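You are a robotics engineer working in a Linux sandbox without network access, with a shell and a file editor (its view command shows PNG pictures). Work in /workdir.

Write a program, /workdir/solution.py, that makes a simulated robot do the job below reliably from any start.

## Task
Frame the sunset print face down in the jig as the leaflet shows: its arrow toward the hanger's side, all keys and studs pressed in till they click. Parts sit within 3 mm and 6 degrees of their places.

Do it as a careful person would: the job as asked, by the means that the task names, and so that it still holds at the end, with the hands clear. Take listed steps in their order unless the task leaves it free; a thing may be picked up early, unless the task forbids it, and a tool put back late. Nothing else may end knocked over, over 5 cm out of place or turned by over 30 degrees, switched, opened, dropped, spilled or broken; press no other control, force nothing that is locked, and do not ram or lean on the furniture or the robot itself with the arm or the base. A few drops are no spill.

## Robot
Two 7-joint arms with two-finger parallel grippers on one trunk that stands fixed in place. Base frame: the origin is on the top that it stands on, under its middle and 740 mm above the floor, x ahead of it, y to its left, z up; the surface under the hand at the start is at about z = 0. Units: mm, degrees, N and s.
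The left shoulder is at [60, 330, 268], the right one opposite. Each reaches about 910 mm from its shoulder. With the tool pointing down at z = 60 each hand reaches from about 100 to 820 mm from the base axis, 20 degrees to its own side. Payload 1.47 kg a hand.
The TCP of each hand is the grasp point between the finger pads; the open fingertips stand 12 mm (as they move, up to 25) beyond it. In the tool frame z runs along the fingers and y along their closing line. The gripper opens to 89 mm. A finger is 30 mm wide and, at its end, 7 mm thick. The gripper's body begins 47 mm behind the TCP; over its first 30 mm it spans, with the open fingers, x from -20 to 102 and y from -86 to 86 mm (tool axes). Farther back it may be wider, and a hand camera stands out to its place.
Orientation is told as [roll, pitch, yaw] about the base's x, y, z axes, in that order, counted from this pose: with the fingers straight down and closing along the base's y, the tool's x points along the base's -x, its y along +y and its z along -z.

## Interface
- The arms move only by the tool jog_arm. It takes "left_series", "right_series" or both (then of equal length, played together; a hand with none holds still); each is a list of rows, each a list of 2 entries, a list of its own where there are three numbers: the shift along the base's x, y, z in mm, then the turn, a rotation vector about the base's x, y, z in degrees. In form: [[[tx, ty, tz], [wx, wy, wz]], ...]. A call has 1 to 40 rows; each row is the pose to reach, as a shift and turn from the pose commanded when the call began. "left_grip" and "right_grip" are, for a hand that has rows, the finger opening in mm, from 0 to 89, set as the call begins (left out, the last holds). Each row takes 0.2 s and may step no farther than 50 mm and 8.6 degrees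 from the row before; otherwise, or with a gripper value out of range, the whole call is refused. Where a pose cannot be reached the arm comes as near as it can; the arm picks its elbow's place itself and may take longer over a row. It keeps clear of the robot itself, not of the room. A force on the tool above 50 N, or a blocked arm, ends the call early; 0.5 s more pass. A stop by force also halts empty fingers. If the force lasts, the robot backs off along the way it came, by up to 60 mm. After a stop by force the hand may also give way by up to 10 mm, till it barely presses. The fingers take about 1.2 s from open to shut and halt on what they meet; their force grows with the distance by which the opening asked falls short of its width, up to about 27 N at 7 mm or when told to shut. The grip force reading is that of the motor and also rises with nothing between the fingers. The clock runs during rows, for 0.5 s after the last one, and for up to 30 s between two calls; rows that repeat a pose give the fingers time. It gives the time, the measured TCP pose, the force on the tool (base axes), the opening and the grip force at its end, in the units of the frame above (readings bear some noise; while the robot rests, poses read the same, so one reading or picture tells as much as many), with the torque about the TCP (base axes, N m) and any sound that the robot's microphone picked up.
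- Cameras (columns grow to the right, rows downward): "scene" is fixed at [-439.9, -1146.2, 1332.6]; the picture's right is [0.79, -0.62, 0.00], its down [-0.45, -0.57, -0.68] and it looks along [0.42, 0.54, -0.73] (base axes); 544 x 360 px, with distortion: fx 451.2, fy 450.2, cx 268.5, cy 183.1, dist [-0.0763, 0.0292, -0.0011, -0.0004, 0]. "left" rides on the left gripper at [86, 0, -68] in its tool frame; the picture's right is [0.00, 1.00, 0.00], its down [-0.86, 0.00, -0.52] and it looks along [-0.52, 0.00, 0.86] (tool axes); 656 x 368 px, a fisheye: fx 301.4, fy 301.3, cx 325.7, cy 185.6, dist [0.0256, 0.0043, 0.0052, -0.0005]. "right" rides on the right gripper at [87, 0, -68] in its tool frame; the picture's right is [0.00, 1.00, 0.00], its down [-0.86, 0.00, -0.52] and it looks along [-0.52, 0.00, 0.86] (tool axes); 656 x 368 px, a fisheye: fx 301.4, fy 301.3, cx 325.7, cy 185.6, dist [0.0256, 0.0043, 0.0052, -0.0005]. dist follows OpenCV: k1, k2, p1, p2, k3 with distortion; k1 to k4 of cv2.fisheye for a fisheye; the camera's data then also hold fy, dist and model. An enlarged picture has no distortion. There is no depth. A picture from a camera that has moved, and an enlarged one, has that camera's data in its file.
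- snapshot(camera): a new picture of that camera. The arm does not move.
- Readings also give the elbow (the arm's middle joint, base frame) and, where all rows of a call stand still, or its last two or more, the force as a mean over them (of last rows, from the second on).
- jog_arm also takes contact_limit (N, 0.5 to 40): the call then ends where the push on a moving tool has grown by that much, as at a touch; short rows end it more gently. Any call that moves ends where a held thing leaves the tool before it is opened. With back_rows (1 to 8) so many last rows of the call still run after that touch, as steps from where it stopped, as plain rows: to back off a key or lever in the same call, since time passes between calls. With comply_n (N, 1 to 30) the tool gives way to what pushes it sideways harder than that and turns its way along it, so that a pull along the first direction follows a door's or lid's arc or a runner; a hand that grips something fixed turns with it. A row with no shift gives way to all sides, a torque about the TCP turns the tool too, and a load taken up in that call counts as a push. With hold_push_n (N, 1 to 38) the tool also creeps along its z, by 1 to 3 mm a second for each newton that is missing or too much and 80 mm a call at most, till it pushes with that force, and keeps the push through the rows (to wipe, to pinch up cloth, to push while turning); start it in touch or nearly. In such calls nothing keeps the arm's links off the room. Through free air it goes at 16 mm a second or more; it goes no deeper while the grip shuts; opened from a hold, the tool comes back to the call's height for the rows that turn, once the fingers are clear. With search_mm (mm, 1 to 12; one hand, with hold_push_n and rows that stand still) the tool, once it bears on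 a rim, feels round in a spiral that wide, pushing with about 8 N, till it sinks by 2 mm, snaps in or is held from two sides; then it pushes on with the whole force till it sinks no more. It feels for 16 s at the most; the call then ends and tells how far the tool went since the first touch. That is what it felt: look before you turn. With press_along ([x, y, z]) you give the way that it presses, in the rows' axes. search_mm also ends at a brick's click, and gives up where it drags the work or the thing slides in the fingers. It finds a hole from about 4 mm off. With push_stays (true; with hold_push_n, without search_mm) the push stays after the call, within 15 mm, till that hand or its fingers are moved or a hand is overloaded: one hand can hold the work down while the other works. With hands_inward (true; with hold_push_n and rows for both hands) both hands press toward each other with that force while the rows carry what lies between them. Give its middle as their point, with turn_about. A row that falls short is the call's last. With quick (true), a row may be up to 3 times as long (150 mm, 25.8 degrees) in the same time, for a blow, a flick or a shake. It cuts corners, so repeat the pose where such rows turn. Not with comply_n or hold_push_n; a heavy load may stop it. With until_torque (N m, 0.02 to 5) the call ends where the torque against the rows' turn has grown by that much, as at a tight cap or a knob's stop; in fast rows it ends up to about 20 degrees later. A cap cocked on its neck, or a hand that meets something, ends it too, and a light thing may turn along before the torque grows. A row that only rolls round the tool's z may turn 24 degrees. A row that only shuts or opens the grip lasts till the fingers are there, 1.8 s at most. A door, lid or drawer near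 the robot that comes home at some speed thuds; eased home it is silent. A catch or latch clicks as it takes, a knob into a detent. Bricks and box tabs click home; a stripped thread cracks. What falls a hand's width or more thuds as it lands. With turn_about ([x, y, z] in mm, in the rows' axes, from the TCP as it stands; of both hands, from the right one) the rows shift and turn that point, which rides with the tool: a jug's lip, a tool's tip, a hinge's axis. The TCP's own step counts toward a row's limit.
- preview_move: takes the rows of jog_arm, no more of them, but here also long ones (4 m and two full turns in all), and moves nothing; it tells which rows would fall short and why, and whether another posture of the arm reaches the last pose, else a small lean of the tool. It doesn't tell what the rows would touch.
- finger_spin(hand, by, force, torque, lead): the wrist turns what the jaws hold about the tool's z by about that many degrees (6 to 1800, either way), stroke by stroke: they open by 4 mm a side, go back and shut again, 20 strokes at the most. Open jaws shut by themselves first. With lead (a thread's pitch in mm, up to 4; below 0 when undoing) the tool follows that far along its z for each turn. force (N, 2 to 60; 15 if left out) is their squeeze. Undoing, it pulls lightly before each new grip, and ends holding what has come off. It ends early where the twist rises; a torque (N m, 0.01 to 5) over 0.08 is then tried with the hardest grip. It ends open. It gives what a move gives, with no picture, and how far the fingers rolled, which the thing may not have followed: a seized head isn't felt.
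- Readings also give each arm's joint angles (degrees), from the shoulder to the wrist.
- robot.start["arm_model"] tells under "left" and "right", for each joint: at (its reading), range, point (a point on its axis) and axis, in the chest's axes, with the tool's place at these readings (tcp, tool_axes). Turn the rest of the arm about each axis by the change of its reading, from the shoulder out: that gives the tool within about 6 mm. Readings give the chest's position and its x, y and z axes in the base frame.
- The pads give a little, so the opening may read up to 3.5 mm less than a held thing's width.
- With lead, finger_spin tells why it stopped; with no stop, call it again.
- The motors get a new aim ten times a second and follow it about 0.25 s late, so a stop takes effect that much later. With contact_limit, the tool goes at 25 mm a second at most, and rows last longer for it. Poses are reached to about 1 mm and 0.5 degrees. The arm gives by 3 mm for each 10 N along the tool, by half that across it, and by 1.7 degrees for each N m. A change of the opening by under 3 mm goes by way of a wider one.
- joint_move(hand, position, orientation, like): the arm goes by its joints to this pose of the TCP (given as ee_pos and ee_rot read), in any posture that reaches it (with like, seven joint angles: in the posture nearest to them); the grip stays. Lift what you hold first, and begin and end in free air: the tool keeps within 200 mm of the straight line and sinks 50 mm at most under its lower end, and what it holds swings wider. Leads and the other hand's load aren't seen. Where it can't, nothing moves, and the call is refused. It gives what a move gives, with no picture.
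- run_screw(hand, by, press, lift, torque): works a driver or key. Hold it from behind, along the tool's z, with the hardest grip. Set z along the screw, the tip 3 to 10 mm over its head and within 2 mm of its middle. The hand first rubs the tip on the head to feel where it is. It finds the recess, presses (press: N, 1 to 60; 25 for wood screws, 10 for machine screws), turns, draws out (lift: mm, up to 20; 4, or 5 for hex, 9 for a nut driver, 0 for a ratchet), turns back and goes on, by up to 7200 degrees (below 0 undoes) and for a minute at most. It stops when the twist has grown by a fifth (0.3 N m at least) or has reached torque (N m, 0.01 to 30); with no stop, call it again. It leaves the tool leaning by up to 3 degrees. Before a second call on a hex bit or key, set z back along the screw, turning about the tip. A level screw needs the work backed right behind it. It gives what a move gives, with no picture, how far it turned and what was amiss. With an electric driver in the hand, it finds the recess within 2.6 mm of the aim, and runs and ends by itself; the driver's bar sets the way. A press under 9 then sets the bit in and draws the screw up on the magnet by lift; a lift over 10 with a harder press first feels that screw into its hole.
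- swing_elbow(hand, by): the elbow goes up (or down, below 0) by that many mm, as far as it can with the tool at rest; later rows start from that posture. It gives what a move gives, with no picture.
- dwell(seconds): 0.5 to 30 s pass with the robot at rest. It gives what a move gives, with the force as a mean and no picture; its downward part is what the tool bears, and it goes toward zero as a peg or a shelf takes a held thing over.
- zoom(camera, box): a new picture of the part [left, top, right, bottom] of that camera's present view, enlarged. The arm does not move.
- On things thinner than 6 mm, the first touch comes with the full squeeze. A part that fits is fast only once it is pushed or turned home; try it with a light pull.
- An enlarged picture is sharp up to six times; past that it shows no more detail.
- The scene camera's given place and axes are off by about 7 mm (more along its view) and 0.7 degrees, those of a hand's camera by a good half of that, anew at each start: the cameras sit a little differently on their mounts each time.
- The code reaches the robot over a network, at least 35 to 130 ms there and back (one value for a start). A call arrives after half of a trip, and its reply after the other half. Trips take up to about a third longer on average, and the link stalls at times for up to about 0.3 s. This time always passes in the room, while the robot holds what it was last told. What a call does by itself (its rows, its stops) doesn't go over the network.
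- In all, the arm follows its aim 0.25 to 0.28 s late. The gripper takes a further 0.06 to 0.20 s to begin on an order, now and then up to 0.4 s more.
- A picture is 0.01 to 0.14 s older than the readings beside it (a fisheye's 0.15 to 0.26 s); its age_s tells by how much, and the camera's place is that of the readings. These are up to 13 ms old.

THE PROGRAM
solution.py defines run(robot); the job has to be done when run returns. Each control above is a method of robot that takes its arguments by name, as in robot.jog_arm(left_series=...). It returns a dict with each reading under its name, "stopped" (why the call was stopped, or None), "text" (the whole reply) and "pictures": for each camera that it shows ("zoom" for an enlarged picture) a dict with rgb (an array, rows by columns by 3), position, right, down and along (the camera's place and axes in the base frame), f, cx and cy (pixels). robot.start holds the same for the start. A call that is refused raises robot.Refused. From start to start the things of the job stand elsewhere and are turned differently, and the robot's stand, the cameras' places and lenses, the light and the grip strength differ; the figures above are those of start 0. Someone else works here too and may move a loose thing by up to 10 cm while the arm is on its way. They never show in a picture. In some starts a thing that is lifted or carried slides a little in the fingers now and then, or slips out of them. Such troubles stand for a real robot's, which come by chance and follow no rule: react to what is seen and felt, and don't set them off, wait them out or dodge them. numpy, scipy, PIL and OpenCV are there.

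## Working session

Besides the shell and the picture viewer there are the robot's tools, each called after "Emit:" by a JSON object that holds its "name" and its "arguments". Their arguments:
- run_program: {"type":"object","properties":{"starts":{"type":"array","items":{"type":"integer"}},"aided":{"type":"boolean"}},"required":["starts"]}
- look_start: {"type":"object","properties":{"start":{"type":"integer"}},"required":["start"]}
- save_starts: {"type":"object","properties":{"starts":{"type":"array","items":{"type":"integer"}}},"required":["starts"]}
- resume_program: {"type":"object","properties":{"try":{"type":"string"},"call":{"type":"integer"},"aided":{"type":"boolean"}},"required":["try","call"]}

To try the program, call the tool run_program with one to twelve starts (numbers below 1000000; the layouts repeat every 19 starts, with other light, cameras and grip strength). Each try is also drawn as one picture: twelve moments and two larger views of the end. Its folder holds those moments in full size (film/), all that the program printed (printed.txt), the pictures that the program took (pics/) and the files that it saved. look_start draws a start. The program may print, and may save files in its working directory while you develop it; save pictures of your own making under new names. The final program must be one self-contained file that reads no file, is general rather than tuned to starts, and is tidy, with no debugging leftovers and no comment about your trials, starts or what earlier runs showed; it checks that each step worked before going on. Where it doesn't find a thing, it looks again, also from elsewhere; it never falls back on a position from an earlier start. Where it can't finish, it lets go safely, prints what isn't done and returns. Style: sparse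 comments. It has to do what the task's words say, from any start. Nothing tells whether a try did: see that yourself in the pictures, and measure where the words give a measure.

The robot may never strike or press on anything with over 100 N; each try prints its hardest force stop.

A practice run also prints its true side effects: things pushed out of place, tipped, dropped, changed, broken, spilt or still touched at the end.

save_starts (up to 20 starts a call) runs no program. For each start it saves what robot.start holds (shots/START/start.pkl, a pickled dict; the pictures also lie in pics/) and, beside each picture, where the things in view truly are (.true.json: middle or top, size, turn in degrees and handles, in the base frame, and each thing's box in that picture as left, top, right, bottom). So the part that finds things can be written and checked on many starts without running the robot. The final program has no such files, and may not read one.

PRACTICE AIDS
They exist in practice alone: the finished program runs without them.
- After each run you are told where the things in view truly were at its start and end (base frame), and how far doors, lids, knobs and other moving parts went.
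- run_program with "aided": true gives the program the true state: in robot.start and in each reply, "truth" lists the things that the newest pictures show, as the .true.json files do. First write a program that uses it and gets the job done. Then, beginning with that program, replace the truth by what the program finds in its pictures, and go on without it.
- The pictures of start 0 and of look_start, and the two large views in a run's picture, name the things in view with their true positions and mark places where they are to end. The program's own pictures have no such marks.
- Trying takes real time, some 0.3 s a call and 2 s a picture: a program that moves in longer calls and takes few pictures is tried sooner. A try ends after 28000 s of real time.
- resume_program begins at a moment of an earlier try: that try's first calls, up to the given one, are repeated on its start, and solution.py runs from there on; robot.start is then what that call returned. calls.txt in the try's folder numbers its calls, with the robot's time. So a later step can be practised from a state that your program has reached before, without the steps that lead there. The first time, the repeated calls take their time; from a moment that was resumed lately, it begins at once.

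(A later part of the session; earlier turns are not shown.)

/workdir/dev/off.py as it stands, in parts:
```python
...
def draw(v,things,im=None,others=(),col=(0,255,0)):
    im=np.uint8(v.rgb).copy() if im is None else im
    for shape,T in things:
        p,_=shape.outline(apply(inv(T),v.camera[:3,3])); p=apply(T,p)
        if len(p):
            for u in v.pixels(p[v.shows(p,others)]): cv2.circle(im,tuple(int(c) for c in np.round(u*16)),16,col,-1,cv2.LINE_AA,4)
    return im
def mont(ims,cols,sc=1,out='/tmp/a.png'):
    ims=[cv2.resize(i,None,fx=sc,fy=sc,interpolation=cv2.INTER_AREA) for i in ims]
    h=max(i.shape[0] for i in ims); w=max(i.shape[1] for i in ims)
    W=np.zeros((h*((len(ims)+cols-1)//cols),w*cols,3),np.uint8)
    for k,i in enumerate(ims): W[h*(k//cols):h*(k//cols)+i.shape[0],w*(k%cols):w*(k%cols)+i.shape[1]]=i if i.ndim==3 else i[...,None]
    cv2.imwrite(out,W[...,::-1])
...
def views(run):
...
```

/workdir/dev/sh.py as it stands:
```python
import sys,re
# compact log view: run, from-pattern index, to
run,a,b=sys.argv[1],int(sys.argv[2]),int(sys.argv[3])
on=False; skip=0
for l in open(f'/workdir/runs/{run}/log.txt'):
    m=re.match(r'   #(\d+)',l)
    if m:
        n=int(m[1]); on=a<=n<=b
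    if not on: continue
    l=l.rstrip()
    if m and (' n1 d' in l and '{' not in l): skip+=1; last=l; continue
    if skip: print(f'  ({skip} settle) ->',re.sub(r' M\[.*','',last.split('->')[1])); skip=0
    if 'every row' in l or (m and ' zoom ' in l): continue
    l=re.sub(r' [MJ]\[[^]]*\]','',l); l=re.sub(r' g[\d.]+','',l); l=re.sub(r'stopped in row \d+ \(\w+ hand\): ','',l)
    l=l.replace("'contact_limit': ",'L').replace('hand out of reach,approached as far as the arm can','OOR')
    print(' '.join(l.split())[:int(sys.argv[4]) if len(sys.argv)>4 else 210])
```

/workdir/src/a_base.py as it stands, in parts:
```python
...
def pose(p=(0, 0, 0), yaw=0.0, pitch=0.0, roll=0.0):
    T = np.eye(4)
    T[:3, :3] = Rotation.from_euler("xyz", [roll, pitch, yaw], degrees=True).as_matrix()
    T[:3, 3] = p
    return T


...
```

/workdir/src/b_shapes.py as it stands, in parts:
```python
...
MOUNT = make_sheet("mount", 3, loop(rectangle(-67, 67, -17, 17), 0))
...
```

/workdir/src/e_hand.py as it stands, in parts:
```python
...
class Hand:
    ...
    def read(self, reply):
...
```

```bash
cd /workdir; grep -c leant runs/018*/log.txt; grep -n "^INSERT\|!!" runs/018_start114/log.txt | tail -5 | cut -c1-150; n=$(grep -n "^PICK <pane" runs/018_start114/log.txt | head -1 | cut -d: -f1); sed -n "$n,+45p" runs/018_start114/log.txt | grep -v preview | sed 's/ J\[[^]]*\]//' | cut -c1-230
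```

```text
runs/018_start113/log.txt:0
runs/018_start114/log.txt:0
runs/018_start116/log.txt:0
runs/018_start117/log.txt:0
runs/018_start119/log.txt:0
runs/018_start122/log.txt:0
runs/018_start127/log.txt:0
runs/018_start128/log.txt:0
runs/018_start131/log.txt:0
392:INSERT Goal([ 372.9 3.9 34.5 -135.1 -0. -0. ] slot)
431:INSERT Goal([411.8 -84.1 48.8 89.9 8. 0. ] slot)
527:!! secure Trouble the pane is not seated
569:!! pick Trouble the fingers did not close on the pane
676:!! pick Lost no way was found to take the pane
PICK <pane [302.9 189.3 19. 89.9 -0. -0. ] s1 f0>
   #327 t559 r n1 d[0. 0. 0.] {'right_grip': 72.4} -> [372.1,3.4,110.4] [0.3,-0.1,-75.1] F[0.4,-0.2,-0.1] M[0.0,0.0,-0.01] o72.1 g0.1 
=choose_plan -> Plan(c0.7 right w56.4 m8.0 tip[ 0. 0. -4.9] Goal([411.8 -84.1 48.8 89.9 8. 0. ] slot) put[412. -85. 66. -90. 1. -0.])
   #330 t563 r n14 d[-70.  182.1 -30. ]  -> [303.4,186.3,82.5] [0.3,8.7,-90.0] F[0.3,-0.3,-0.1] M[-0.03,-0.03,0.01] o72.1 g0.0 
   #331 zoom v48 
=recheck <pane [302.9 189.3 19. 89.9 -0. -0. ] s1 f1> [v48] -> [0.40 [303.45 189.22 19.03 89.91 -0.02 -0.04]]
   #332 t564 r n3 d[  0.5  -0.1 -25. ]  -> [303.3,187.1,56.4] [0.3,8.7,-90.1] F[-0.1,-0.3,-0.9] M[0.0,-0.01,0.0] o72.1 g0.0 
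   #333 t566 r n7 d[  0.  -0. -20.] {'contact_limit': 4} -> [303.1,186.4,35.6] [0.3,8.7,-90.0] F[0.7,0.4,0.5] M[0.02,0.02,0.0] o72.1 g0.0 
   #334 t567 r n1 d[0. 0. 0.]  -> [303.1,186.4,35.8] [0.3,8.7,-90.0] F[0.1,1.2,0.2] M[-0.05,-0.02,0.0] o72.1 g0.1 
   #335 t568 r n1 d[ 0.1 -0.2 -0.1]  -> [303.5,185.7,36.0] [0.3,8.7,-90.0] F[0.5,0.9,-0.7] M[0.01,0.01,0.01] o72.1 g0.1 
   #336 t570 r n1 d[0. 0. 0.] {'right_grip': 0.0} -> [303.2,185.8,35.9] [0.3,8.7,-90.0] F[-0.4,-0.3,0.8] M[0.01,0.03,0.01] o56.4 g26.8 
   #337 t571 r n2 d[0. 0. 0.]  -> [303.2,185.8,35.9] [0.3,8.7,-90.0] F[-0.2,-0.9,-0.8] M[-0.01,-0.02,0.01] o56.4 g27.6 
   #338 zoom v49 
=recheck <pane [303.5 189.2 19. 89.9 -0. -0. ] s1 f1> [v49] -> [0.50 [303.98 188.94 19.03 89.99 -0.02 -0.04]]
=in_fingers v49 -> [[ 0.26 0.1 19.49 0.17 -8.33 -179.97] 0.82]
   #339 t573 r n6 d[ 0.  0. 20.]  -> [303.3,185.2,56.5] [0.3,8.7,-90.0] F[0.8,0.6,0.6] M[0.0,-0.03,0.0] o56.4 g27.4 
   #341 t577 r n19 d[ 108.  -270.7   26.5]  -> [410.8,-84.2,82.2] [0.3,0.4,-90.0] F[-0.1,-0.8,-1.4] M[-0.01,0.03,-0.03] o56.4 g26.8 
INSERT Goal([411.8 -84.1 48.8 89.9 8. 0. ] slot)
   #342 zoom v50 
=in_fingers v50 -> [[ -0.26 0.21 15.68 0.09 -9.28 -179.93] 0.68]
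=fit frame [v50] [-0.21  0.52 -0.03 -0.01 -0.   -0.13] 0.75
   #343 t579 r n2 d[-0.3 -1.1 -3.8]  -> [411.8,-86.4,78.6] [-0.1,1.5,-90.4] F[-0.2,0.4,-0.9] M[0.01,-0.01,-0.01] o56.4 g27.6 
   #344 t580 r n4 d[  0.   0. -11.] {'contact_limit': 3} -> [411.3,-85.8,67.9] [-0.1,1.5,-90.4] F[0.8,-0.2,-0.7] M[0.0,-0.01,0.01] o56.4 g27.1 
   #345 t581 r n1 d[0. 0. 0.]  -> [411.2,-85.9,67.6] [-0.1,1.5,-90.4] F[0.3,-0.7,-0.6] M[-0.03,0.0,-0.03] o56.4 g27.2 
   #346 t583 r n5 d[ 0.   0.  -4.7] {'contact_limit': 2} -> [411.6,-86.0,62.3] [-0.1,1.5,-90.4] F[0.4,-0.2,-0.5] M[0.0,-0.01,0.0] o56.4 g27.6 
   #347 t584 r n3 d[0. 3. 0.] {'contact_limit': 3} -> [411.7,-83.4,63.2] [0.0,1.5,-90.4] F[-0.4,-0.6,-0.3] M[0.05,0.01,0.01] o56.4 g27.0 
   #348 t585 r n1 d[0. 0. 0.] {'right_grip': 65.4} -> [410.5,-82.8,63.1] [0.0,1.5,-90.4] F[0.5,-0.9,-0.9] M[0.04,-0.03,0.0] o65.2 g0.0 
   #349 t586 r n1 d[0. 0. 0.]  -> [410.5,-82.9,63.1] [0.0,1.5,-90.4] F[-0.6,-0.4,0.4] M[-0.03,-0.01,0.0] o65.2 g0.1 
   #350 t587 r n6 d[ 0.  0. 25.]  -> [411.4,-83.8,87.0] [0.0,1.5,-90.4] F[0.6,-0.5,-0.8] M[0.01,0.0,0.01] o65.2 g0.0 
SECURE <pane [411.6 -84.6 27.9 -90.2 -0. -0. ] s1 f0>
   #351 t591 r n10 d[  0.7  -2.2 -19.2] {'right_grip': 0.0} -> [411.1,-84.8,69.0] [0.2,-0.1,-90.0] F[0.1,-0.2,-0.1] M[0.01,0.03,0.0] o0.0 g21.9 
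   #352 t592 r n1 d[0. 0. 0.]  -> [411.2,-84.8,69.0] [0.2,-0.1,-90.0] F[-0.1,0.1,0.9] M[0.0,0.03,-0.01] o0.0 g21.8 
   #353 t595 r n21 d[  0.   0. -20.] {'contact_limit': 2} -> [411.5,-85.3,60.2] [0.2,-0.1,-90.0] F[-0.4,0.5,-0.6] M[-0.03,-0.03,0.05] o0.0 g21.6 stopped in row 11 (right hand): touch
   #354 t596 r n6 d[ 0.  0. 45.]  -> [411.1,-86.2,105.0] [0.2,0.0,-90.0] F[-0.2,-0.2,-0.5] M[-0.02,0.0,0.02] o0.0 g21.5 
   #355 t601 r n21 d[  0.1  94.5 -26. ]  -> [411.5,9.4,79.1] [0.1,-0.4,-180.0] F[1.0,-1.1,0.8] M[0.03,0.0,-0.02] o0.0 g22.0 
   #356 t602 r n1 d[0. 0. 0.]  -> [411.5,9.4,79.1] [0.1,-0.4,-180.0] F[0.0,-0.6,0.0] M[-0.02,0.01,0.01] o0.0 g21.6 
   #357 t605 r n13 d[  0.   0. -19.] {'contact_limit': 2} -> [411.9,9.1,63.3] [0.2,-0.4,-180.0] F[-0.3,-0.6,1.3] M[-0.02,-0.03,0.01] o0.0 g22.2 stopped in row 13 (right hand): touch
   #358 t607 r n6 d[-0. -9.  0.] {'contact_limit': 6} -> [411.7,1.0,63.3] [0.1,-0.4,-180.0] F[-0.2,-0.3,0.8] M[-0.03,0.0,0.0] o0.0 g21.6 
   #359 t609 r n6 d[ 0.  0. 20.]  -> [411.3,0.8,82.9] [0.1,-0.4,-179.9] F[0.3,0.1,-0.3] M[-0.01,0.03,0.02] o0.0 g21.7 
   #360 t612 r n14 d[  -0.2 -180.    -4.1]  -> [411.4,-179.3,78.0] [0.2,-0.3,179.7] F[-0.6,0.0,0.2] M[-0.03,0.02,-0.01] o0.0 g21.6 
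   #361 t613 r n1 d[0. 0. 0.]  -> [411.4,-179.3,78.0] [0.2,-0.3,179.7] F[1.0,-0.1,-0.3] M[-0.01,0.0,-0.01] o0.0 g21.8 
   #362 t615 r n13 d[  0.   0. -19.] {'contact_limit': 2} -> [411.9,-180.0,68.3] [0.1,-0.3,179.7] F[0.1,0.1,1.8] M[-0.02,0.0,-0.04] o0.0 g21.9 stopped in row 9 (right hand): touch
   #363 t617 r n7 d[ 0.  9. -0.] {'contact_limit': 6} -> [411.9,-170.7,68.7] [0.2,-0.3,179.7] F[0.0,-0.4,-0.5] M[0.01,-0.01,0.0] o0.0 g22.3 
```

```bash
cd /workdir && n=$(grep -n "^PICK <mount" runs/018_start113/log.txt | head -1 | cut -d: -f1); grep -n '!!' runs/018_start113/log.txt; echo $n; sed -n "$n,+45p" runs/018_start113/log.txt | grep -v preview | sed 's/ J\[[^]]*\]//' | cut -c1-230
```

```text
520:!! step Slip a part slipped out of the fingers
661:!! secure Trouble the mount is not seated
683:!! inspect Trouble the mount is not where it was
777:!! survey Lost it was not found on the table
497
PICK <mount [478.8 314.9 20. -90.1 -0. 0. ] s1 f0>
   #395 t648 l n1 d[0. 0. 0.] {'left_grip': 72.4} -> [412.2,64.0,97.6] [-0.1,-0.2,90.0] F[-0.6,-0.6,0.0] M[0.02,0.0,-0.02] o72.7 g0.1 
=choose_plan -> Plan(c0.9 left w56.4 m8.0 tip[ 0. 0. -5.7] Goal([411.7 66. 49.8 -90.1 -8. -0. ] slot) put[412. 65. 66. 90. -1. 0.])
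   #398 t652 l n16 d[ 67.1 246.7 -17.3]  -> [478.8,310.6,79.2] [-0.2,-8.7,89.8] F[1.1,0.4,-0.5] M[-0.01,-0.03,-0.01] o72.7 g0.1 
   #399 zoom v55 
=recheck <mount [478.8 314.9 20. -90.1 -0. 0. ] s1 f1> [v55] -> [0.91 [478.58 314.72 19.96 -90.05 -0.01 0.02]]
   #400 t653 l n3 d[ -0.3  -0.1 -25. ]  -> [477.8,311.7,54.3] [-0.2,-8.7,89.8] F[-0.3,-0.1,0.4] M[-0.01,0.0,0.01] o72.7 g0.0 
   #401 t655 l n7 d[  0.  -0. -20.] {'contact_limit': 4} -> [478.9,312.3,35.7] [-0.2,-8.7,89.8] F[-0.9,1.2,0.6] M[0.0,0.01,-0.03] o72.7 g0.0 
   #402 t656 l n1 d[0. 0. 0.]  -> [479.0,312.3,35.9] [-0.2,-8.7,89.8] F[-0.4,0.3,0.8] M[-0.01,-0.02,-0.05] o72.7 g0.0 
   #403 t656 l n1 d[-0.2 -0.3 -0.1]  -> [479.0,312.3,35.9] [-0.2,-8.7,89.8] F[0.7,0.2,0.3] M[0.01,0.0,0.0] o72.7 g0.0 
   #404 t657 l n1 d[-0.2 -0.3 -0.1]  -> [478.6,310.7,36.0] [-0.2,-8.7,89.8] F[0.4,-0.4,0.1] M[0.03,0.03,-0.03] o72.7 g0.1 
   #405 t658 l n1 d[-0.   0.2 -0.1]  -> [478.7,310.8,36.0] [-0.2,-8.7,89.8] F[0.6,-0.5,0.3] M[0.0,-0.02,-0.01] o72.7 g0.0 
   #406 t659 l n1 d[-0.   0.2 -0.1]  -> [478.7,310.8,36.0] [-0.2,-8.7,89.8] F[0.6,0.5,-0.4] M[0.0,0.0,0.0] o72.7 g0.0 
   #407 t660 l n1 d[0. 0. 0.] {'left_grip': 0.0} -> [478.7,311.1,36.0] [-0.1,-9.1,89.7] F[-0.3,0.0,0.5] M[0.01,0.0,0.01] o56.4 g20.8 
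   #408 t662 l n2 d[0. 0. 0.]  -> [478.7,311.1,36.0] [-0.1,-9.1,89.7] F[-0.4,0.3,-0.2] M[0.01,0.0,0.02] o56.4 g20.7 
   #409 zoom v56 
=recheck <mount [478.6 314.7 20. -90.1 -0. 0. ] s1 f1> [v56] -> [0.75 [478.13 315.27 19.97 -90.32 0. 0.02]]
=in_fingers v56 -> [[ -1.66 0.56 16.36 0.07 8.79 179.61] 0.84]
   #410 t663 l n6 d[ 0.  0. 20.]  -> [478.3,311.6,55.4] [-0.1,-9.1,89.7] F[-0.6,0.1,-0.5] M[-0.02,0.01,0.01] o56.4 g20.6 
   #412 t666 l n18 d[ -66.5 -247.3   26.6]  -> [437.8,162.5,82.9] [-0.2,-3.9,88.9] F[-1.3,-3.0,0.4] M[0.32,-0.2,-0.03] o0.0 g17.0 stopped in row 9 (left hand): the held thing left the tool; the commanded pose is now the measured o
!! step Slip a part slipped out of the fingers
RECOVER
   #413 t668 l n6 d[ 0.  0. 35.]  -> [438.7,167.4,118.4] [-0.1,-4.4,89.4] F[0.1,0.1,-0.6] M[0.01,-0.01,0.02] o0.0 g16.5 
LOOK_ROUND [437.9 164.2 58. ]
   #415 t672 l n12 d[  4.7 -27.  101. ] {'left_grip': 89.0} -> [445.9,140.4,219.7] [0.1,-0.1,101.4] F[-0.5,1.1,0.3] M[0.02,-0.01,-0.01] o88.7 g0.0 
   #416 zoom v57 
   #418 t678 l n23 d[15.  37.1  0. ]  -> [459.8,176.3,219.0] [0.0,-0.2,-148.7] F[-0.5,0.3,-1.4] M[0.01,0.03,-0.01] o88.7 g0.0 
   #419 zoom v58 
=fit jig [v57 v58] [ 0.17  0.4  -0.01  0.01 -0.    0.06] 0.97
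=recheck <backing [390.8 314.8 20.9 -90. -0. 0. ] s1 f0> [v57 v58] -> [0.69 [391. 315.07 20.94 -89.98 -0.02 0.02]]
=review [v57 v58] -> [<mount [471.7 318.1 20. -90.5 -0. 0. ] s1 f0>]
PICK <mount [471.7 318.1 20. -90.5 -0. 0. ] s1 f0>
   #420 t683 l n1 d[0. 0. 0.] {'left_grip': 72.4} -> [459.8,176.3,219.0] [0.0,-0.2,-148.7] F[0.1,-0.2,-0.4] M[-0.01,-0.04,0.02] o72.0 g0.0 
=choose_plan -> Plan(c0.9 left w56.4 m8.0 tip[ 0. 0. -5.7] Goal([411.7 66. 49.8 -90.1 -8. -0. ] slot) put[412. 65. 66. 90. -1. 0.])
   #423 t689 l n25 d[  13.3  137.2 -138.8]  -> [472.1,313.0,80.1] [-0.1,-9.2,89.4] F[-0.7,0.5,-0.1] M[-0.01,-0.04,0.03] o72.0 g0.0 
   #424 zoom v59 
=recheck <mount [471.7 318.1 20. -90.5 -0. 0. ] s1 f1> [v59] -> [0.51 [471.89 316.79 19.96 -91.14 -0.01 0.02]]
   #425 t690 l n3 d[  0.2  -1.3 -25. ]  -> [472.4,312.1,55.4] [0.1,-9.1,88.9] F[-0.3,0.0,-0.6] M[0.04,-0.03,-0.04] o72.0 g0.0 
   #426 t692 l n7 d[  0.  -0. -20.] {'contact_limit': 4} -> [472.3,312.3,36.0] [0.1,-9.1,88.9] F[-0.6,-0.3,-0.4] M[0.0,0.01,0.0] o72.0 g0.0 
```

```bash
cd /workdir && python3 dev/sh.py 018_start113 426 450 200; grep -n -A25 '!! secure' runs/018_start113/log.txt | grep -v '   #' | cut -c1-220; cat > /tmp/t6.py <<'E'
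exec(open('dev/off.py').read())
V=views('018_start113')
T=pose((471.9,316.8,20),-91.1)
mont([V[57].raw,V[58].raw,draw(V[59],[(MOUNT,T)]),V[60].raw,V[61].raw,V[62].raw],3,0.6)
E
OMP_NUM_THREADS=1 python3 /tmp/t6.py
```

```text
#426 t692 l n7 d[ 0. -0. -20.] {L4} -> [472.3,312.3,36.0] [0.1,-9.1,88.9] F[-0.6,-0.3,-0.4] o72.0
  (4 settle) ->  [471.7,313.2,35.2] [0.0,-9.1,88.9] F[0.4,-0.4,0.2]
#431 t697 l n1 d[0. 0. 0.] {'left_grip': 0.0} -> [471.7,312.9,35.3] [0.1,-9.2,88.9] F[0.6,-0.8,0.3] o56.2
#432 t698 l n2 d[0. 0. 0.] -> [471.7,312.9,35.3] [0.1,-9.2,88.9] F[-0.6,-0.4,0.0] o56.2
=recheck <mount [471.9 316.8 20. -91.1 -0. 0. ] s1 f1> [v60] -> [0.39 [472.53 315.76 19.96 -90.99 -0.02 0.02]]
=in_fingers v60 -> [[ -1.06 -1.27 14.89 0.32 8.4 -179.82] 0.44]
#434 t700 l n6 d[ 0. 0. 20.] -> [472.0,312.4,55.9] [0.1,-9.1,88.9] F[-0.8,-0.3,0.6] o56.2
#436 t704 l n18 d[ -60.3 -249.2 25.9] -> [411.5,64.0,81.3] [-0.2,-1.4,90.0] F[0.1,0.1,0.2] o56.2
INSERT Goal([411.7 66. 49.8 -90.1 -8. -0. ] slot)
=in_fingers v61 -> [[ -2. -1.6 15.3 -0.24 6.59 -179.8 ] 0.49]
=fit frame [v61] [ 0.12 0.24 0.04 -0.01 -0.01 -0.12] 0.52
#438 t706 l n2 d[-0.2 -2.2 0.5] -> [411.9,62.2,82.1] [-0.2,0.4,89.5] F[-0.2,-0.1,-0.6] o56.2
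#439 t707 l n4 d[ 0. 0. -11.] {L3} -> [412.1,61.2,71.2] [-0.2,0.4,89.5] F[0.6,-0.2,-0.4] o56.2
  (6 settle) ->  [411.6,62.3,71.2] [-0.2,0.4,89.5] F[0.9,0.2,-0.2]
#446 t713 l n5 d[ 0. 0. -4.7] {L2} -> [411.0,62.2,65.1] [-0.2,0.4,89.5] F[0.4,-0.2,0.0] o56.2
#447 t714 l n3 d[0. 3. 0.] {L3} -> [411.8,65.5,66.1] [-0.2,0.4,89.6] F[-0.6,-0.6,0.2] o56.2
#448 t715 l n1 d[0. 0. 0.] {'left_grip': 65.4} -> [411.7,65.5,66.0] [-0.2,0.4,89.5] F[-0.5,-0.1,0.7] o64.5
  (1 settle) ->  [411.7,65.5,66.0] [-0.2,0.4,89.5] F[0.3,0.2,0.0]
#450 t718 l n6 d[ 0. 0. 25.] -> [411.9,65.0,90.8] [-0.2,0.4,89.6] F[0.3,-0.4,0.7] o64.5
SECURE <mount [411.8 65. 31. -90.2 -0. 0. ] s1 f0>
661:!! secure Trouble the mount is not seated
662-RECOVER
664-LOOK_ROUND [411.4 64.5 81.5]
671-=fit jig [v62 v63] [ 0.38  0.6  -0.01 -0.02 -0.01  0.02] 0.85
672-=recheck <backing [390.8 314.8 20.9 -90. -0. 0. ] s1 f0> [v62] -> [0.99 [391.22 315.41 20.94 -90.04 -0.02 0.02]]
673-=recheck <mount [411.8 65. 31. -90.2 -0. 0. ] s0 f0> [v63 v62] -> [0.48 [411.02 65.41 31.03 -90.46 -0.04 0. ]]
674-=review [v62 v63] -> []
675-INSPECT <mount [411.8 65. 31. -90.2 -0. 0. ] s0 f0>
682-=review [v64 v65] -> []
683-!! inspect Trouble the mount is not where it was
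684-RECOVER
686-LOOK_ROUND [412.6 60.2 159.4]
```

View /tmp/a.png

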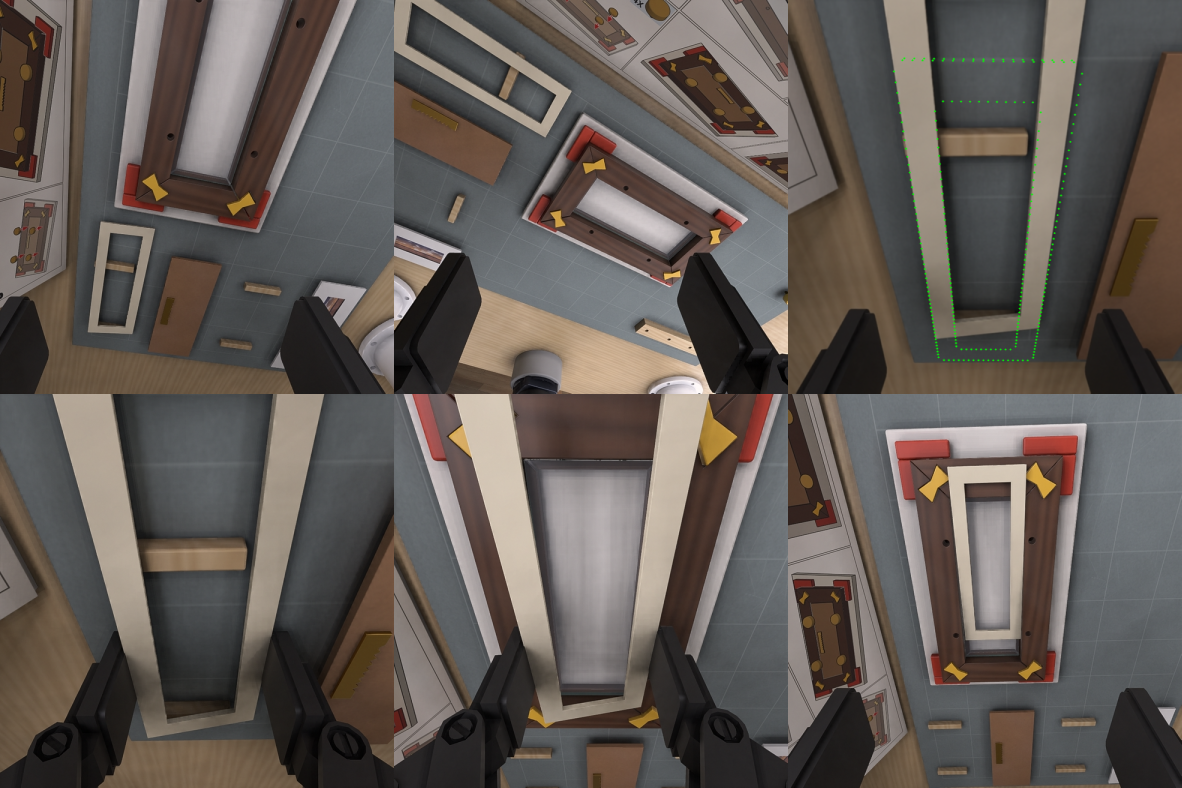

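```bash
cd /workdir && n=$(grep -n '!!' runs/018_start127/log.txt | head -1 | cut -d: -f1); grep -n '!!' runs/018_start127/log.txt | head -8; n=$(grep -n 'no place' runs/018_start127/log.txt | head -1 | cut -d: -f1);  sed -n "$((n-48)),$((n+4))p" runs/018_start127/log.txt | sed 's/ [FM]\[[^]]*\]//g' | cut -c1-215 | awk '/preview/{c++; if(c>3) next} !/preview/{c=0} {print}'
```

```text
373:!! pick Trouble the fingers did not get down to the key
382:!! look_round Trouble there is no place to look from
393:!! inspect Trouble there is no place to look from
402:!! look_round Trouble there is no place to look from
413:!! inspect Trouble there is no place to look from
422:!! look_round Trouble there is no place to look from
433:!! inspect Trouble there is no place to look from
442:!! look_round Trouble there is no place to look from
=fit frame [v40] [ 0.13 -0.27 -0.01 -0.01 -0.01  0.1 ] 0.65
   #265 t450 l n2 d[ 0.3 -0.2 -9. ]  -> [454.7,-26.8,72.1] [0.1,-9.4,134.5] o22.0 g25.9 J[74,36,-38,101,23,61,-19] 
   #266 t451 l n1 d[-0.1 -0.2  0.2]  -> [454.9,-26.9,73.3] [0.1,-9.3,135.0] o22.0 g25.9 J[74,36,-38,101,23,61,-18] 
   #267 t452 l n1 d[-0.2 -0.2 -0.2]  -> [454.9,-26.9,72.2] [0.1,-9.3,135.0] o22.0 g26.2 J[74,36,-38,101,23,61,-18] 
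   #268 t453 l n1 d[-0.2 -0.2  0.2]  -> [453.7,-27.1,72.2] [0.1,-9.3,135.0] o22.0 g26.3 J[74,36,-38,102,23,61,-18] 
   #269 t454 l n1 d[ 0.3 -0.1  0.2]  -> [454.1,-28.3,73.0] [0.1,-9.3,135.0] o22.0 g25.9 J[74,36,-38,101,23,61,-18] 
   #270 t454 l n1 d[ 0.1  0.3 -0.1]  -> [454.1,-28.3,73.0] [0.1,-9.3,135.0] o22.0 g25.8 J[74,36,-38,101,23,61,-18] 
   #271 t455 l n1 d[ 0.1  0.3 -0.1]  -> [454.1,-28.2,73.0] [0.1,-9.3,135.0] o22.0 g26.1 J[74,36,-38,101,23,61,-18] 
   #272 t456 l n1 d[ 0.1  0.2 -0.1]  -> [454.8,-26.8,73.4] [0.1,-9.3,135.0] o22.0 g26.1 J[74,36,-38,101,23,61,-18] 
   #273 t457 l n1 d[-0.1 -0.2 -0.2]  -> [454.0,-28.2,72.1] [0.1,-9.3,135.0] o22.0 g25.5 J[74,36,-38,101,23,61,-18] 
   #274 t458 l n1 d[0.2 0.2 0.2]  -> [454.1,-28.3,73.3] [0.1,-9.3,135.0] o22.0 g26.1 J[74,36,-38,101,23,61,-18] 
   #275 t458 l n1 d[ 0.1  0.3 -0.2]  -> [455.0,-26.8,72.0] [0.1,-9.3,135.0] o22.0 g25.8 J[74,36,-38,101,23,61,-18] 
   #276 t459 l n1 d[-0.2 -0.2  0.3]  -> [454.8,-26.9,73.0] [0.1,-9.3,135.0] o22.0 g25.6 J[74,36,-38,101,23,61,-18] 
   #277 t461 l n7 d[-0.1 -0.2 -6.5] {'contact_limit': 5} -> [454.6,-27.6,66.8] [0.1,-9.4,135.0] o22.0 g25.4 J[74,36,-37,101,24,61,-18] 
   #278 t462 l n1 d[0. 0. 0.] {'left_grip': 31.0} -> [454.6,-27.6,66.9] [0.1,-9.4,135.0] o30.6 g0.0 J[74,36,-37,101,24,61,-18] 
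   #279 t463 l n1 d[0. 0. 0.]  -> [454.6,-27.6,66.9] [0.1,-9.4,135.0] o30.6 g0.1 J[74,36,-37,101,24,61,-18] 
   #280 t465 l n6 d[ 0.  0. 25.]  -> [454.7,-27.1,92.3] [0.1,-9.4,135.0] o31.3 g0.0 J[74,34,-38,101,22,63,-17] 
SECURE <key [ 451.3 -23.9 34.5 -134.9 -0. 0. ] s1 f0>
   #281 t468 l n11 d[ -3.4   3.8 -10.3] {'left_grip': 0.0} -> [451.4,-22.6,81.6] [-0.2,-0.5,135.0] o0.0 g20.1 J[78,28,-39,113,23,48,-19] 
   #282 t469 l n1 d[0. 0. 0.]  -> [451.4,-22.6,81.6] [-0.2,-0.5,135.0] o0.0 g20.6 J[78,28,-39,113,23,48,-19] 
   #283 t470 l n1 d[-0.1 -0.4 -0.2]  -> [451.8,-23.9,80.7] [-0.2,-0.5,135.0] o0.0 g20.9 J[78,28,-39,113,23,48,-19] 
   #284 t474 l n21 d[  0.   0. -20.] {'contact_limit': 2} -> [451.5,-23.6,66.0] [0.0,-0.1,135.1] o0.0 g20.8 J[77,29,-37,114,25,46,-20] heard: snap | stopped in row 18 (left hand): touch
   #285 t476 l n6 d[ 0.  0. 45.]  -> [451.6,-24.2,111.1] [0.0,-0.1,135.0] o0.0 g21.2 J[78,24,-40,112,20,51,-16] 
PICK <key [ 173.6 -298.8 6.4 76.6 0. 0. ] s1 f0>
   #286 t479 l n1 d[0. 0. 0.] {'left_grip': 28.6} -> [451.6,-24.1,110.9] [0.0,-0.1,135.1] o29.1 g0.0 J[78,24,-40,112,20,51,-16] 
   #287 preview left hand would fall short: row 4, 5, 6 (row 4: the arm would meet the other arm; short by 5.0 mm and 1.0 degrees; no clear posture reaches the last pose from here; it does with the tool turned by [-
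   #288 t480 l n1 d[0. 0. 0.]  -> [451.6,-24.1,110.9] [0.0,-0.1,135.1] o29.1 g0.1 J[78,24,-40,112,20,51,-16] 
   #289 preview left hand would fall short: row 8 (row 8: the arm would meet the robot's body; short by 30.0 mm and 0.0 degrees; no clear posture reaches the last pose from here; it does with the tool turned by [-15
   #290 t481 l n1 d[0. 0. 0.]  -> [451.6,-24.1,110.9] [0.0,-0.1,135.1] o29.1 g0.0 J[78,24,-40,112,20,51,-16] 
   #291 preview left hand would fall short: row 6 (row 6: the arm would meet the robot's body; short by 19.0 mm and 0.0 degrees; no clear posture reaches the last pose from here; it does with the tool turned by [-15
   #292 t481 l n1 d[0. 0. 0.]  -> [451.6,-24.1,110.9] [0.0,-0.1,135.1] o29.1 g0.0 J[78,24,-40,112,20,51,-16] 
   #293 preview every row is in reach
   #294 preview every row is in reach
=choose_plan -> Plan(c21.3 left w12.6 m8.0 tip[-4.5 0. -0.2] Goal([ 328. -206. 15.4 180. 0. 0. ] mat) put[ 325. -206. 39. -0. -18. -0.])
   #295 t488 l n26 d[-276.7 -271.9  -35.9]  -> [174.0,-296.7,75.8] [-0.2,-18.1,-103.2] o29.1 g0.0 J[101,36,-26,101,41,35,126] 
   #296 zoom v41 
=recheck <key [ 173.6 -298.8 6.4 76.6 0. 0. ] s1 f1> [v41] -> [0.79 [ 172.62 -299.27 6.4 77.24 0. 0. ]]
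   #297 t490 l n3 d[ -1.   -0.5 -25. ]  -> [174.0,-296.4,52.1] [-0.2,-18.0,-102.8] o29.1 g0.1 J[92,37,-15,102,33,29,131] 
   #298 t491 l n7 d[ -0.   0. -20.] {'contact_limit': 4} -> [173.9,-296.6,51.0] [-0.1,-18.1,-102.8] o29.1 g0.1 J[92,37,-15,102,33,29,131] left hand out of reach,approached as far as the arm can: row 2 (row 2: the ar
!! pick Trouble the fingers did not get down to the key
RECOVER
   #299 t492 l n6 d[ 0.  0. 35.]  -> [173.4,-296.5,86.3] [-0.1,-18.1,-102.8] o29.1 g0.0 J[93,33,-17,102,31,32,133] 
LOOK_ROUND [ 172.1 -304.2 27.2]
   #300 preview left hand would fall short: row 2, 3, 4, 10 (row 2: the arm would meet the other arm; short by 130.0 mm and 0.0 degrees; no clear posture reaches the last pose from here; it does with the tool turned
   #301 preview left hand would fall short: row 2, 3, 4 (row 2: the arm would meet the other arm; short by 130.0 mm and 0.0 degrees; another posture of the arm reaches the last pose)
   #302 preview left hand would fall short: row 2, 3 (row 2: the arm would meet the other arm; short by 130.0 mm and 0.0 degrees; another posture of the arm reaches the last pose)
!! look_round Trouble there is no place to look from
   #305 t495 l n6 d[ 0.  0. 35.]  -> [173.0,-296.1,121.3] [-0.1,-18.1,-102.8] o29.1 g0.0 J[94,30,-18,102,28,36,136] 
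INSPECT <key [ 172.6 -299.3 6.4 77.2 0. 0. ] s0 f1>
   #306 preview left hand would fall short: row 2, 3, 4, 5 (row 2: the arm would meet the other arm; short by 137.0 mm and 0.0 degrees; another posture of the arm reaches the last pose)
   #307 preview left hand would fall short: row 2, 3, 4, 5, 6 (row 2: the arm would meet the other arm; short by 139.0 mm and 0.0 degrees; another posture of the arm reaches the last pose)
```

```bash
cd /workdir && grep -n "#298 \|#300 \|#294 " runs/018_start127/log.txt; grep -n " r n" runs/018_start127/log.txt | tail -2 | cut -c1-250; cat /tmp/t3.py; OMP_NUM_THREADS=1 python3 /tmp/t3.py 018_start127 173,-299 25 | cut -c1-170; cat dev/fk.py; ls runs/018_start127/film
```

```text
366:   #294 preview every row is in reach
372:   #298 t491 l n7 d[ -0.   0. -20.] {'contact_limit': 4} -> [173.9,-296.6,51.0] [-0.1,-18.1,-102.8] F[0.3,-1.0,-0.3] M[0.0,-0.01,-0.02] o29.1 g0.1 J[92,37,-15,102,33,29,131] left hand out of reach,approached as far as the arm can: row 2 (row 2: the arm would meet the other arm; short by 4.0 mm and 0.0 degrees)
377:   #300 preview left hand would fall short: row 2, 3, 4, 10 (row 2: the arm would meet the other arm; short by 130.0 mm and 0.0 degrees; no clear posture reaches the last pose from here; it does with the tool turned 
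302:   #240 t411 r n6 d[ 0.  0. 45.]  -> [372.8,-23.4,111.2] [0.4,-0.3,-134.9] F[0.3,-0.4,-0.5] M[0.05,0.01,-0.02] o0.0 g20.2 J[46,4,-1,133,0,43,0] 
304:   #241 t416 r n19 d[-143.  -556.3  169.7]  -> [228.3,-580.5,278.7] [0.2,-0.1,149.7] F[-0.4,-0.8,-0.2] M[-0.03,-0.02,0.01] o0.0 g20.8 J[-6,-46,-36,138,-26,82,1] 
exec(open('dev/off.py').read())
b=bench_of(sys.argv[1]); hands=[fake('right'),fake('left')]
th=min(b.loose,key=lambda t:norm(t.place[:2]-eval(sys.argv[2]))); order=list(SLOTS); k=order.index(th.shape)
b.loose=[t for t in b.loose if t is th or order.index(t.shape)>k]; b.fitted=[(s,T) for s in order[:k] for T in SLOTS[s]]
r=Relief(b.things(th)); g=slot_goals(th.shape,SLOTS[th.shape][:2],b.jig); sp=b.free_spots(th)[:1]
print(th.shape.name,P(th.T))
pl=plans(th,hands,r,lambda grip:g+mat_goals(th.shape,grip,sp,r)); seen=set()
for p in pl:
    A,B=th.T@p.grip,p.goal.T@p.grip; h=p.hand; key=(h.side,tuple(tool_angles(A).round()))
    if key in seen or len(seen)>int(sys.argv[3]): continue
    seen.add(key)
    print(f'c{p.cost:.1f}',p.hand.side[0],'w',p.width,'pick',np.r_[p.hand.twist(A),tool_angles(A)].round(),[round(norm((apply(A,(0,0,-247))-h.shoulder*(1,s,1))[:2])) for s in(1,-1)],'place',np.r_[p.hand.twist(B),tool_angles(B)[1:2]].round(),'mat' if p.goal.slot is None else '')
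key [ 173.59 -298.77    6.4    76.58    0.      0.  ]
c16.5 l w 12.6 pick [-24.  77.   9.   0.] [604, 140] place [-21.   9.] 
c19.0 l w 12.6 pick [ 156. -103.   -9.   -0.] [604, 140] place [-21.  -9.] 
c19.4 l w 12.6 pick [-24.  77.  18.   0.] [567, 171] place [19. 18.] mat
c21.0 r w 12.6 pick [  60. -103.  -18.   -0.] [171, 567] place [ 20. -18.] mat
c21.8 r w 12.6 pick [-120.   77.   18.    0.] [171, 567] place [20. 18.] mat
c22.8 l w 12.6 pick [ 156. -103.  -18.   -0.] [567, 171] place [-116.  -18.] mat
c22.9 r w 12.6 pick [  59. -103.  -27.   -0.] [203, 533] place [-24. -27.] mat
c22.9 l w 12.6 pick [-24.  77.  27.   0.] [533, 203] place [19. 27.] mat
c23.8 r w 12.6 pick [-121.   77.   27.    0.] [203, 533] place [66. 27.] mat
c26.1 l w 12.6 pick [ 156. -103.  -27.   -0.] [533, 203] place [-116.  -27.] mat
exec(open('dev/off.py').read())
import re,json
AM=pickle.load(open('shots/0/start.pkl','rb'))['arm_model']
def fk(side,q):
    m=AM[side]; T=np.eye(4); pts=[]; ax=[]
    for a,p,x,v in zip(m['at'],m['point'],m['axis'],q):
        pts.append(apply(T,p)+(0,0,268)); ax.append(T[:3,:3]@x)
        R=np.eye(4); R[:3,:3]=Rotation.from_rotvec(np.array(x)*(v-a),degrees=True).as_matrix(); T=T@pose(p)@R@pose(-np.array(p))
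    return np.array(pts),np.array(ax),apply(T,m['tcp'])+(0,0,268)
def samples(pat):
    for f in sorted(glob.glob(f'runs/{pat}/log.txt')):
        for l in open(f):
            m=re.match(r'   #(\d+) t\d+ ([lr]) .*-> (\[.*?\]) (\[.*?\]) .* J(\[.*?\])(.*)',l)
            if m:
                p,r,q=map(json.loads,m.group(3,4,5))
                yield f.split('/')[1],int(m[1]),{'l':'left','r':'right'}[m[2]],pose(p,*r[::-1])@DOWN,q,m[6]
00_0s.png
01_25s.png
02_54s.png
03_115s.png
04_148s.png
05_187s.png
06_236s.png
07_295s.png
08_369s.png
09_488s.png
10_600s.png
11_717s.png
```

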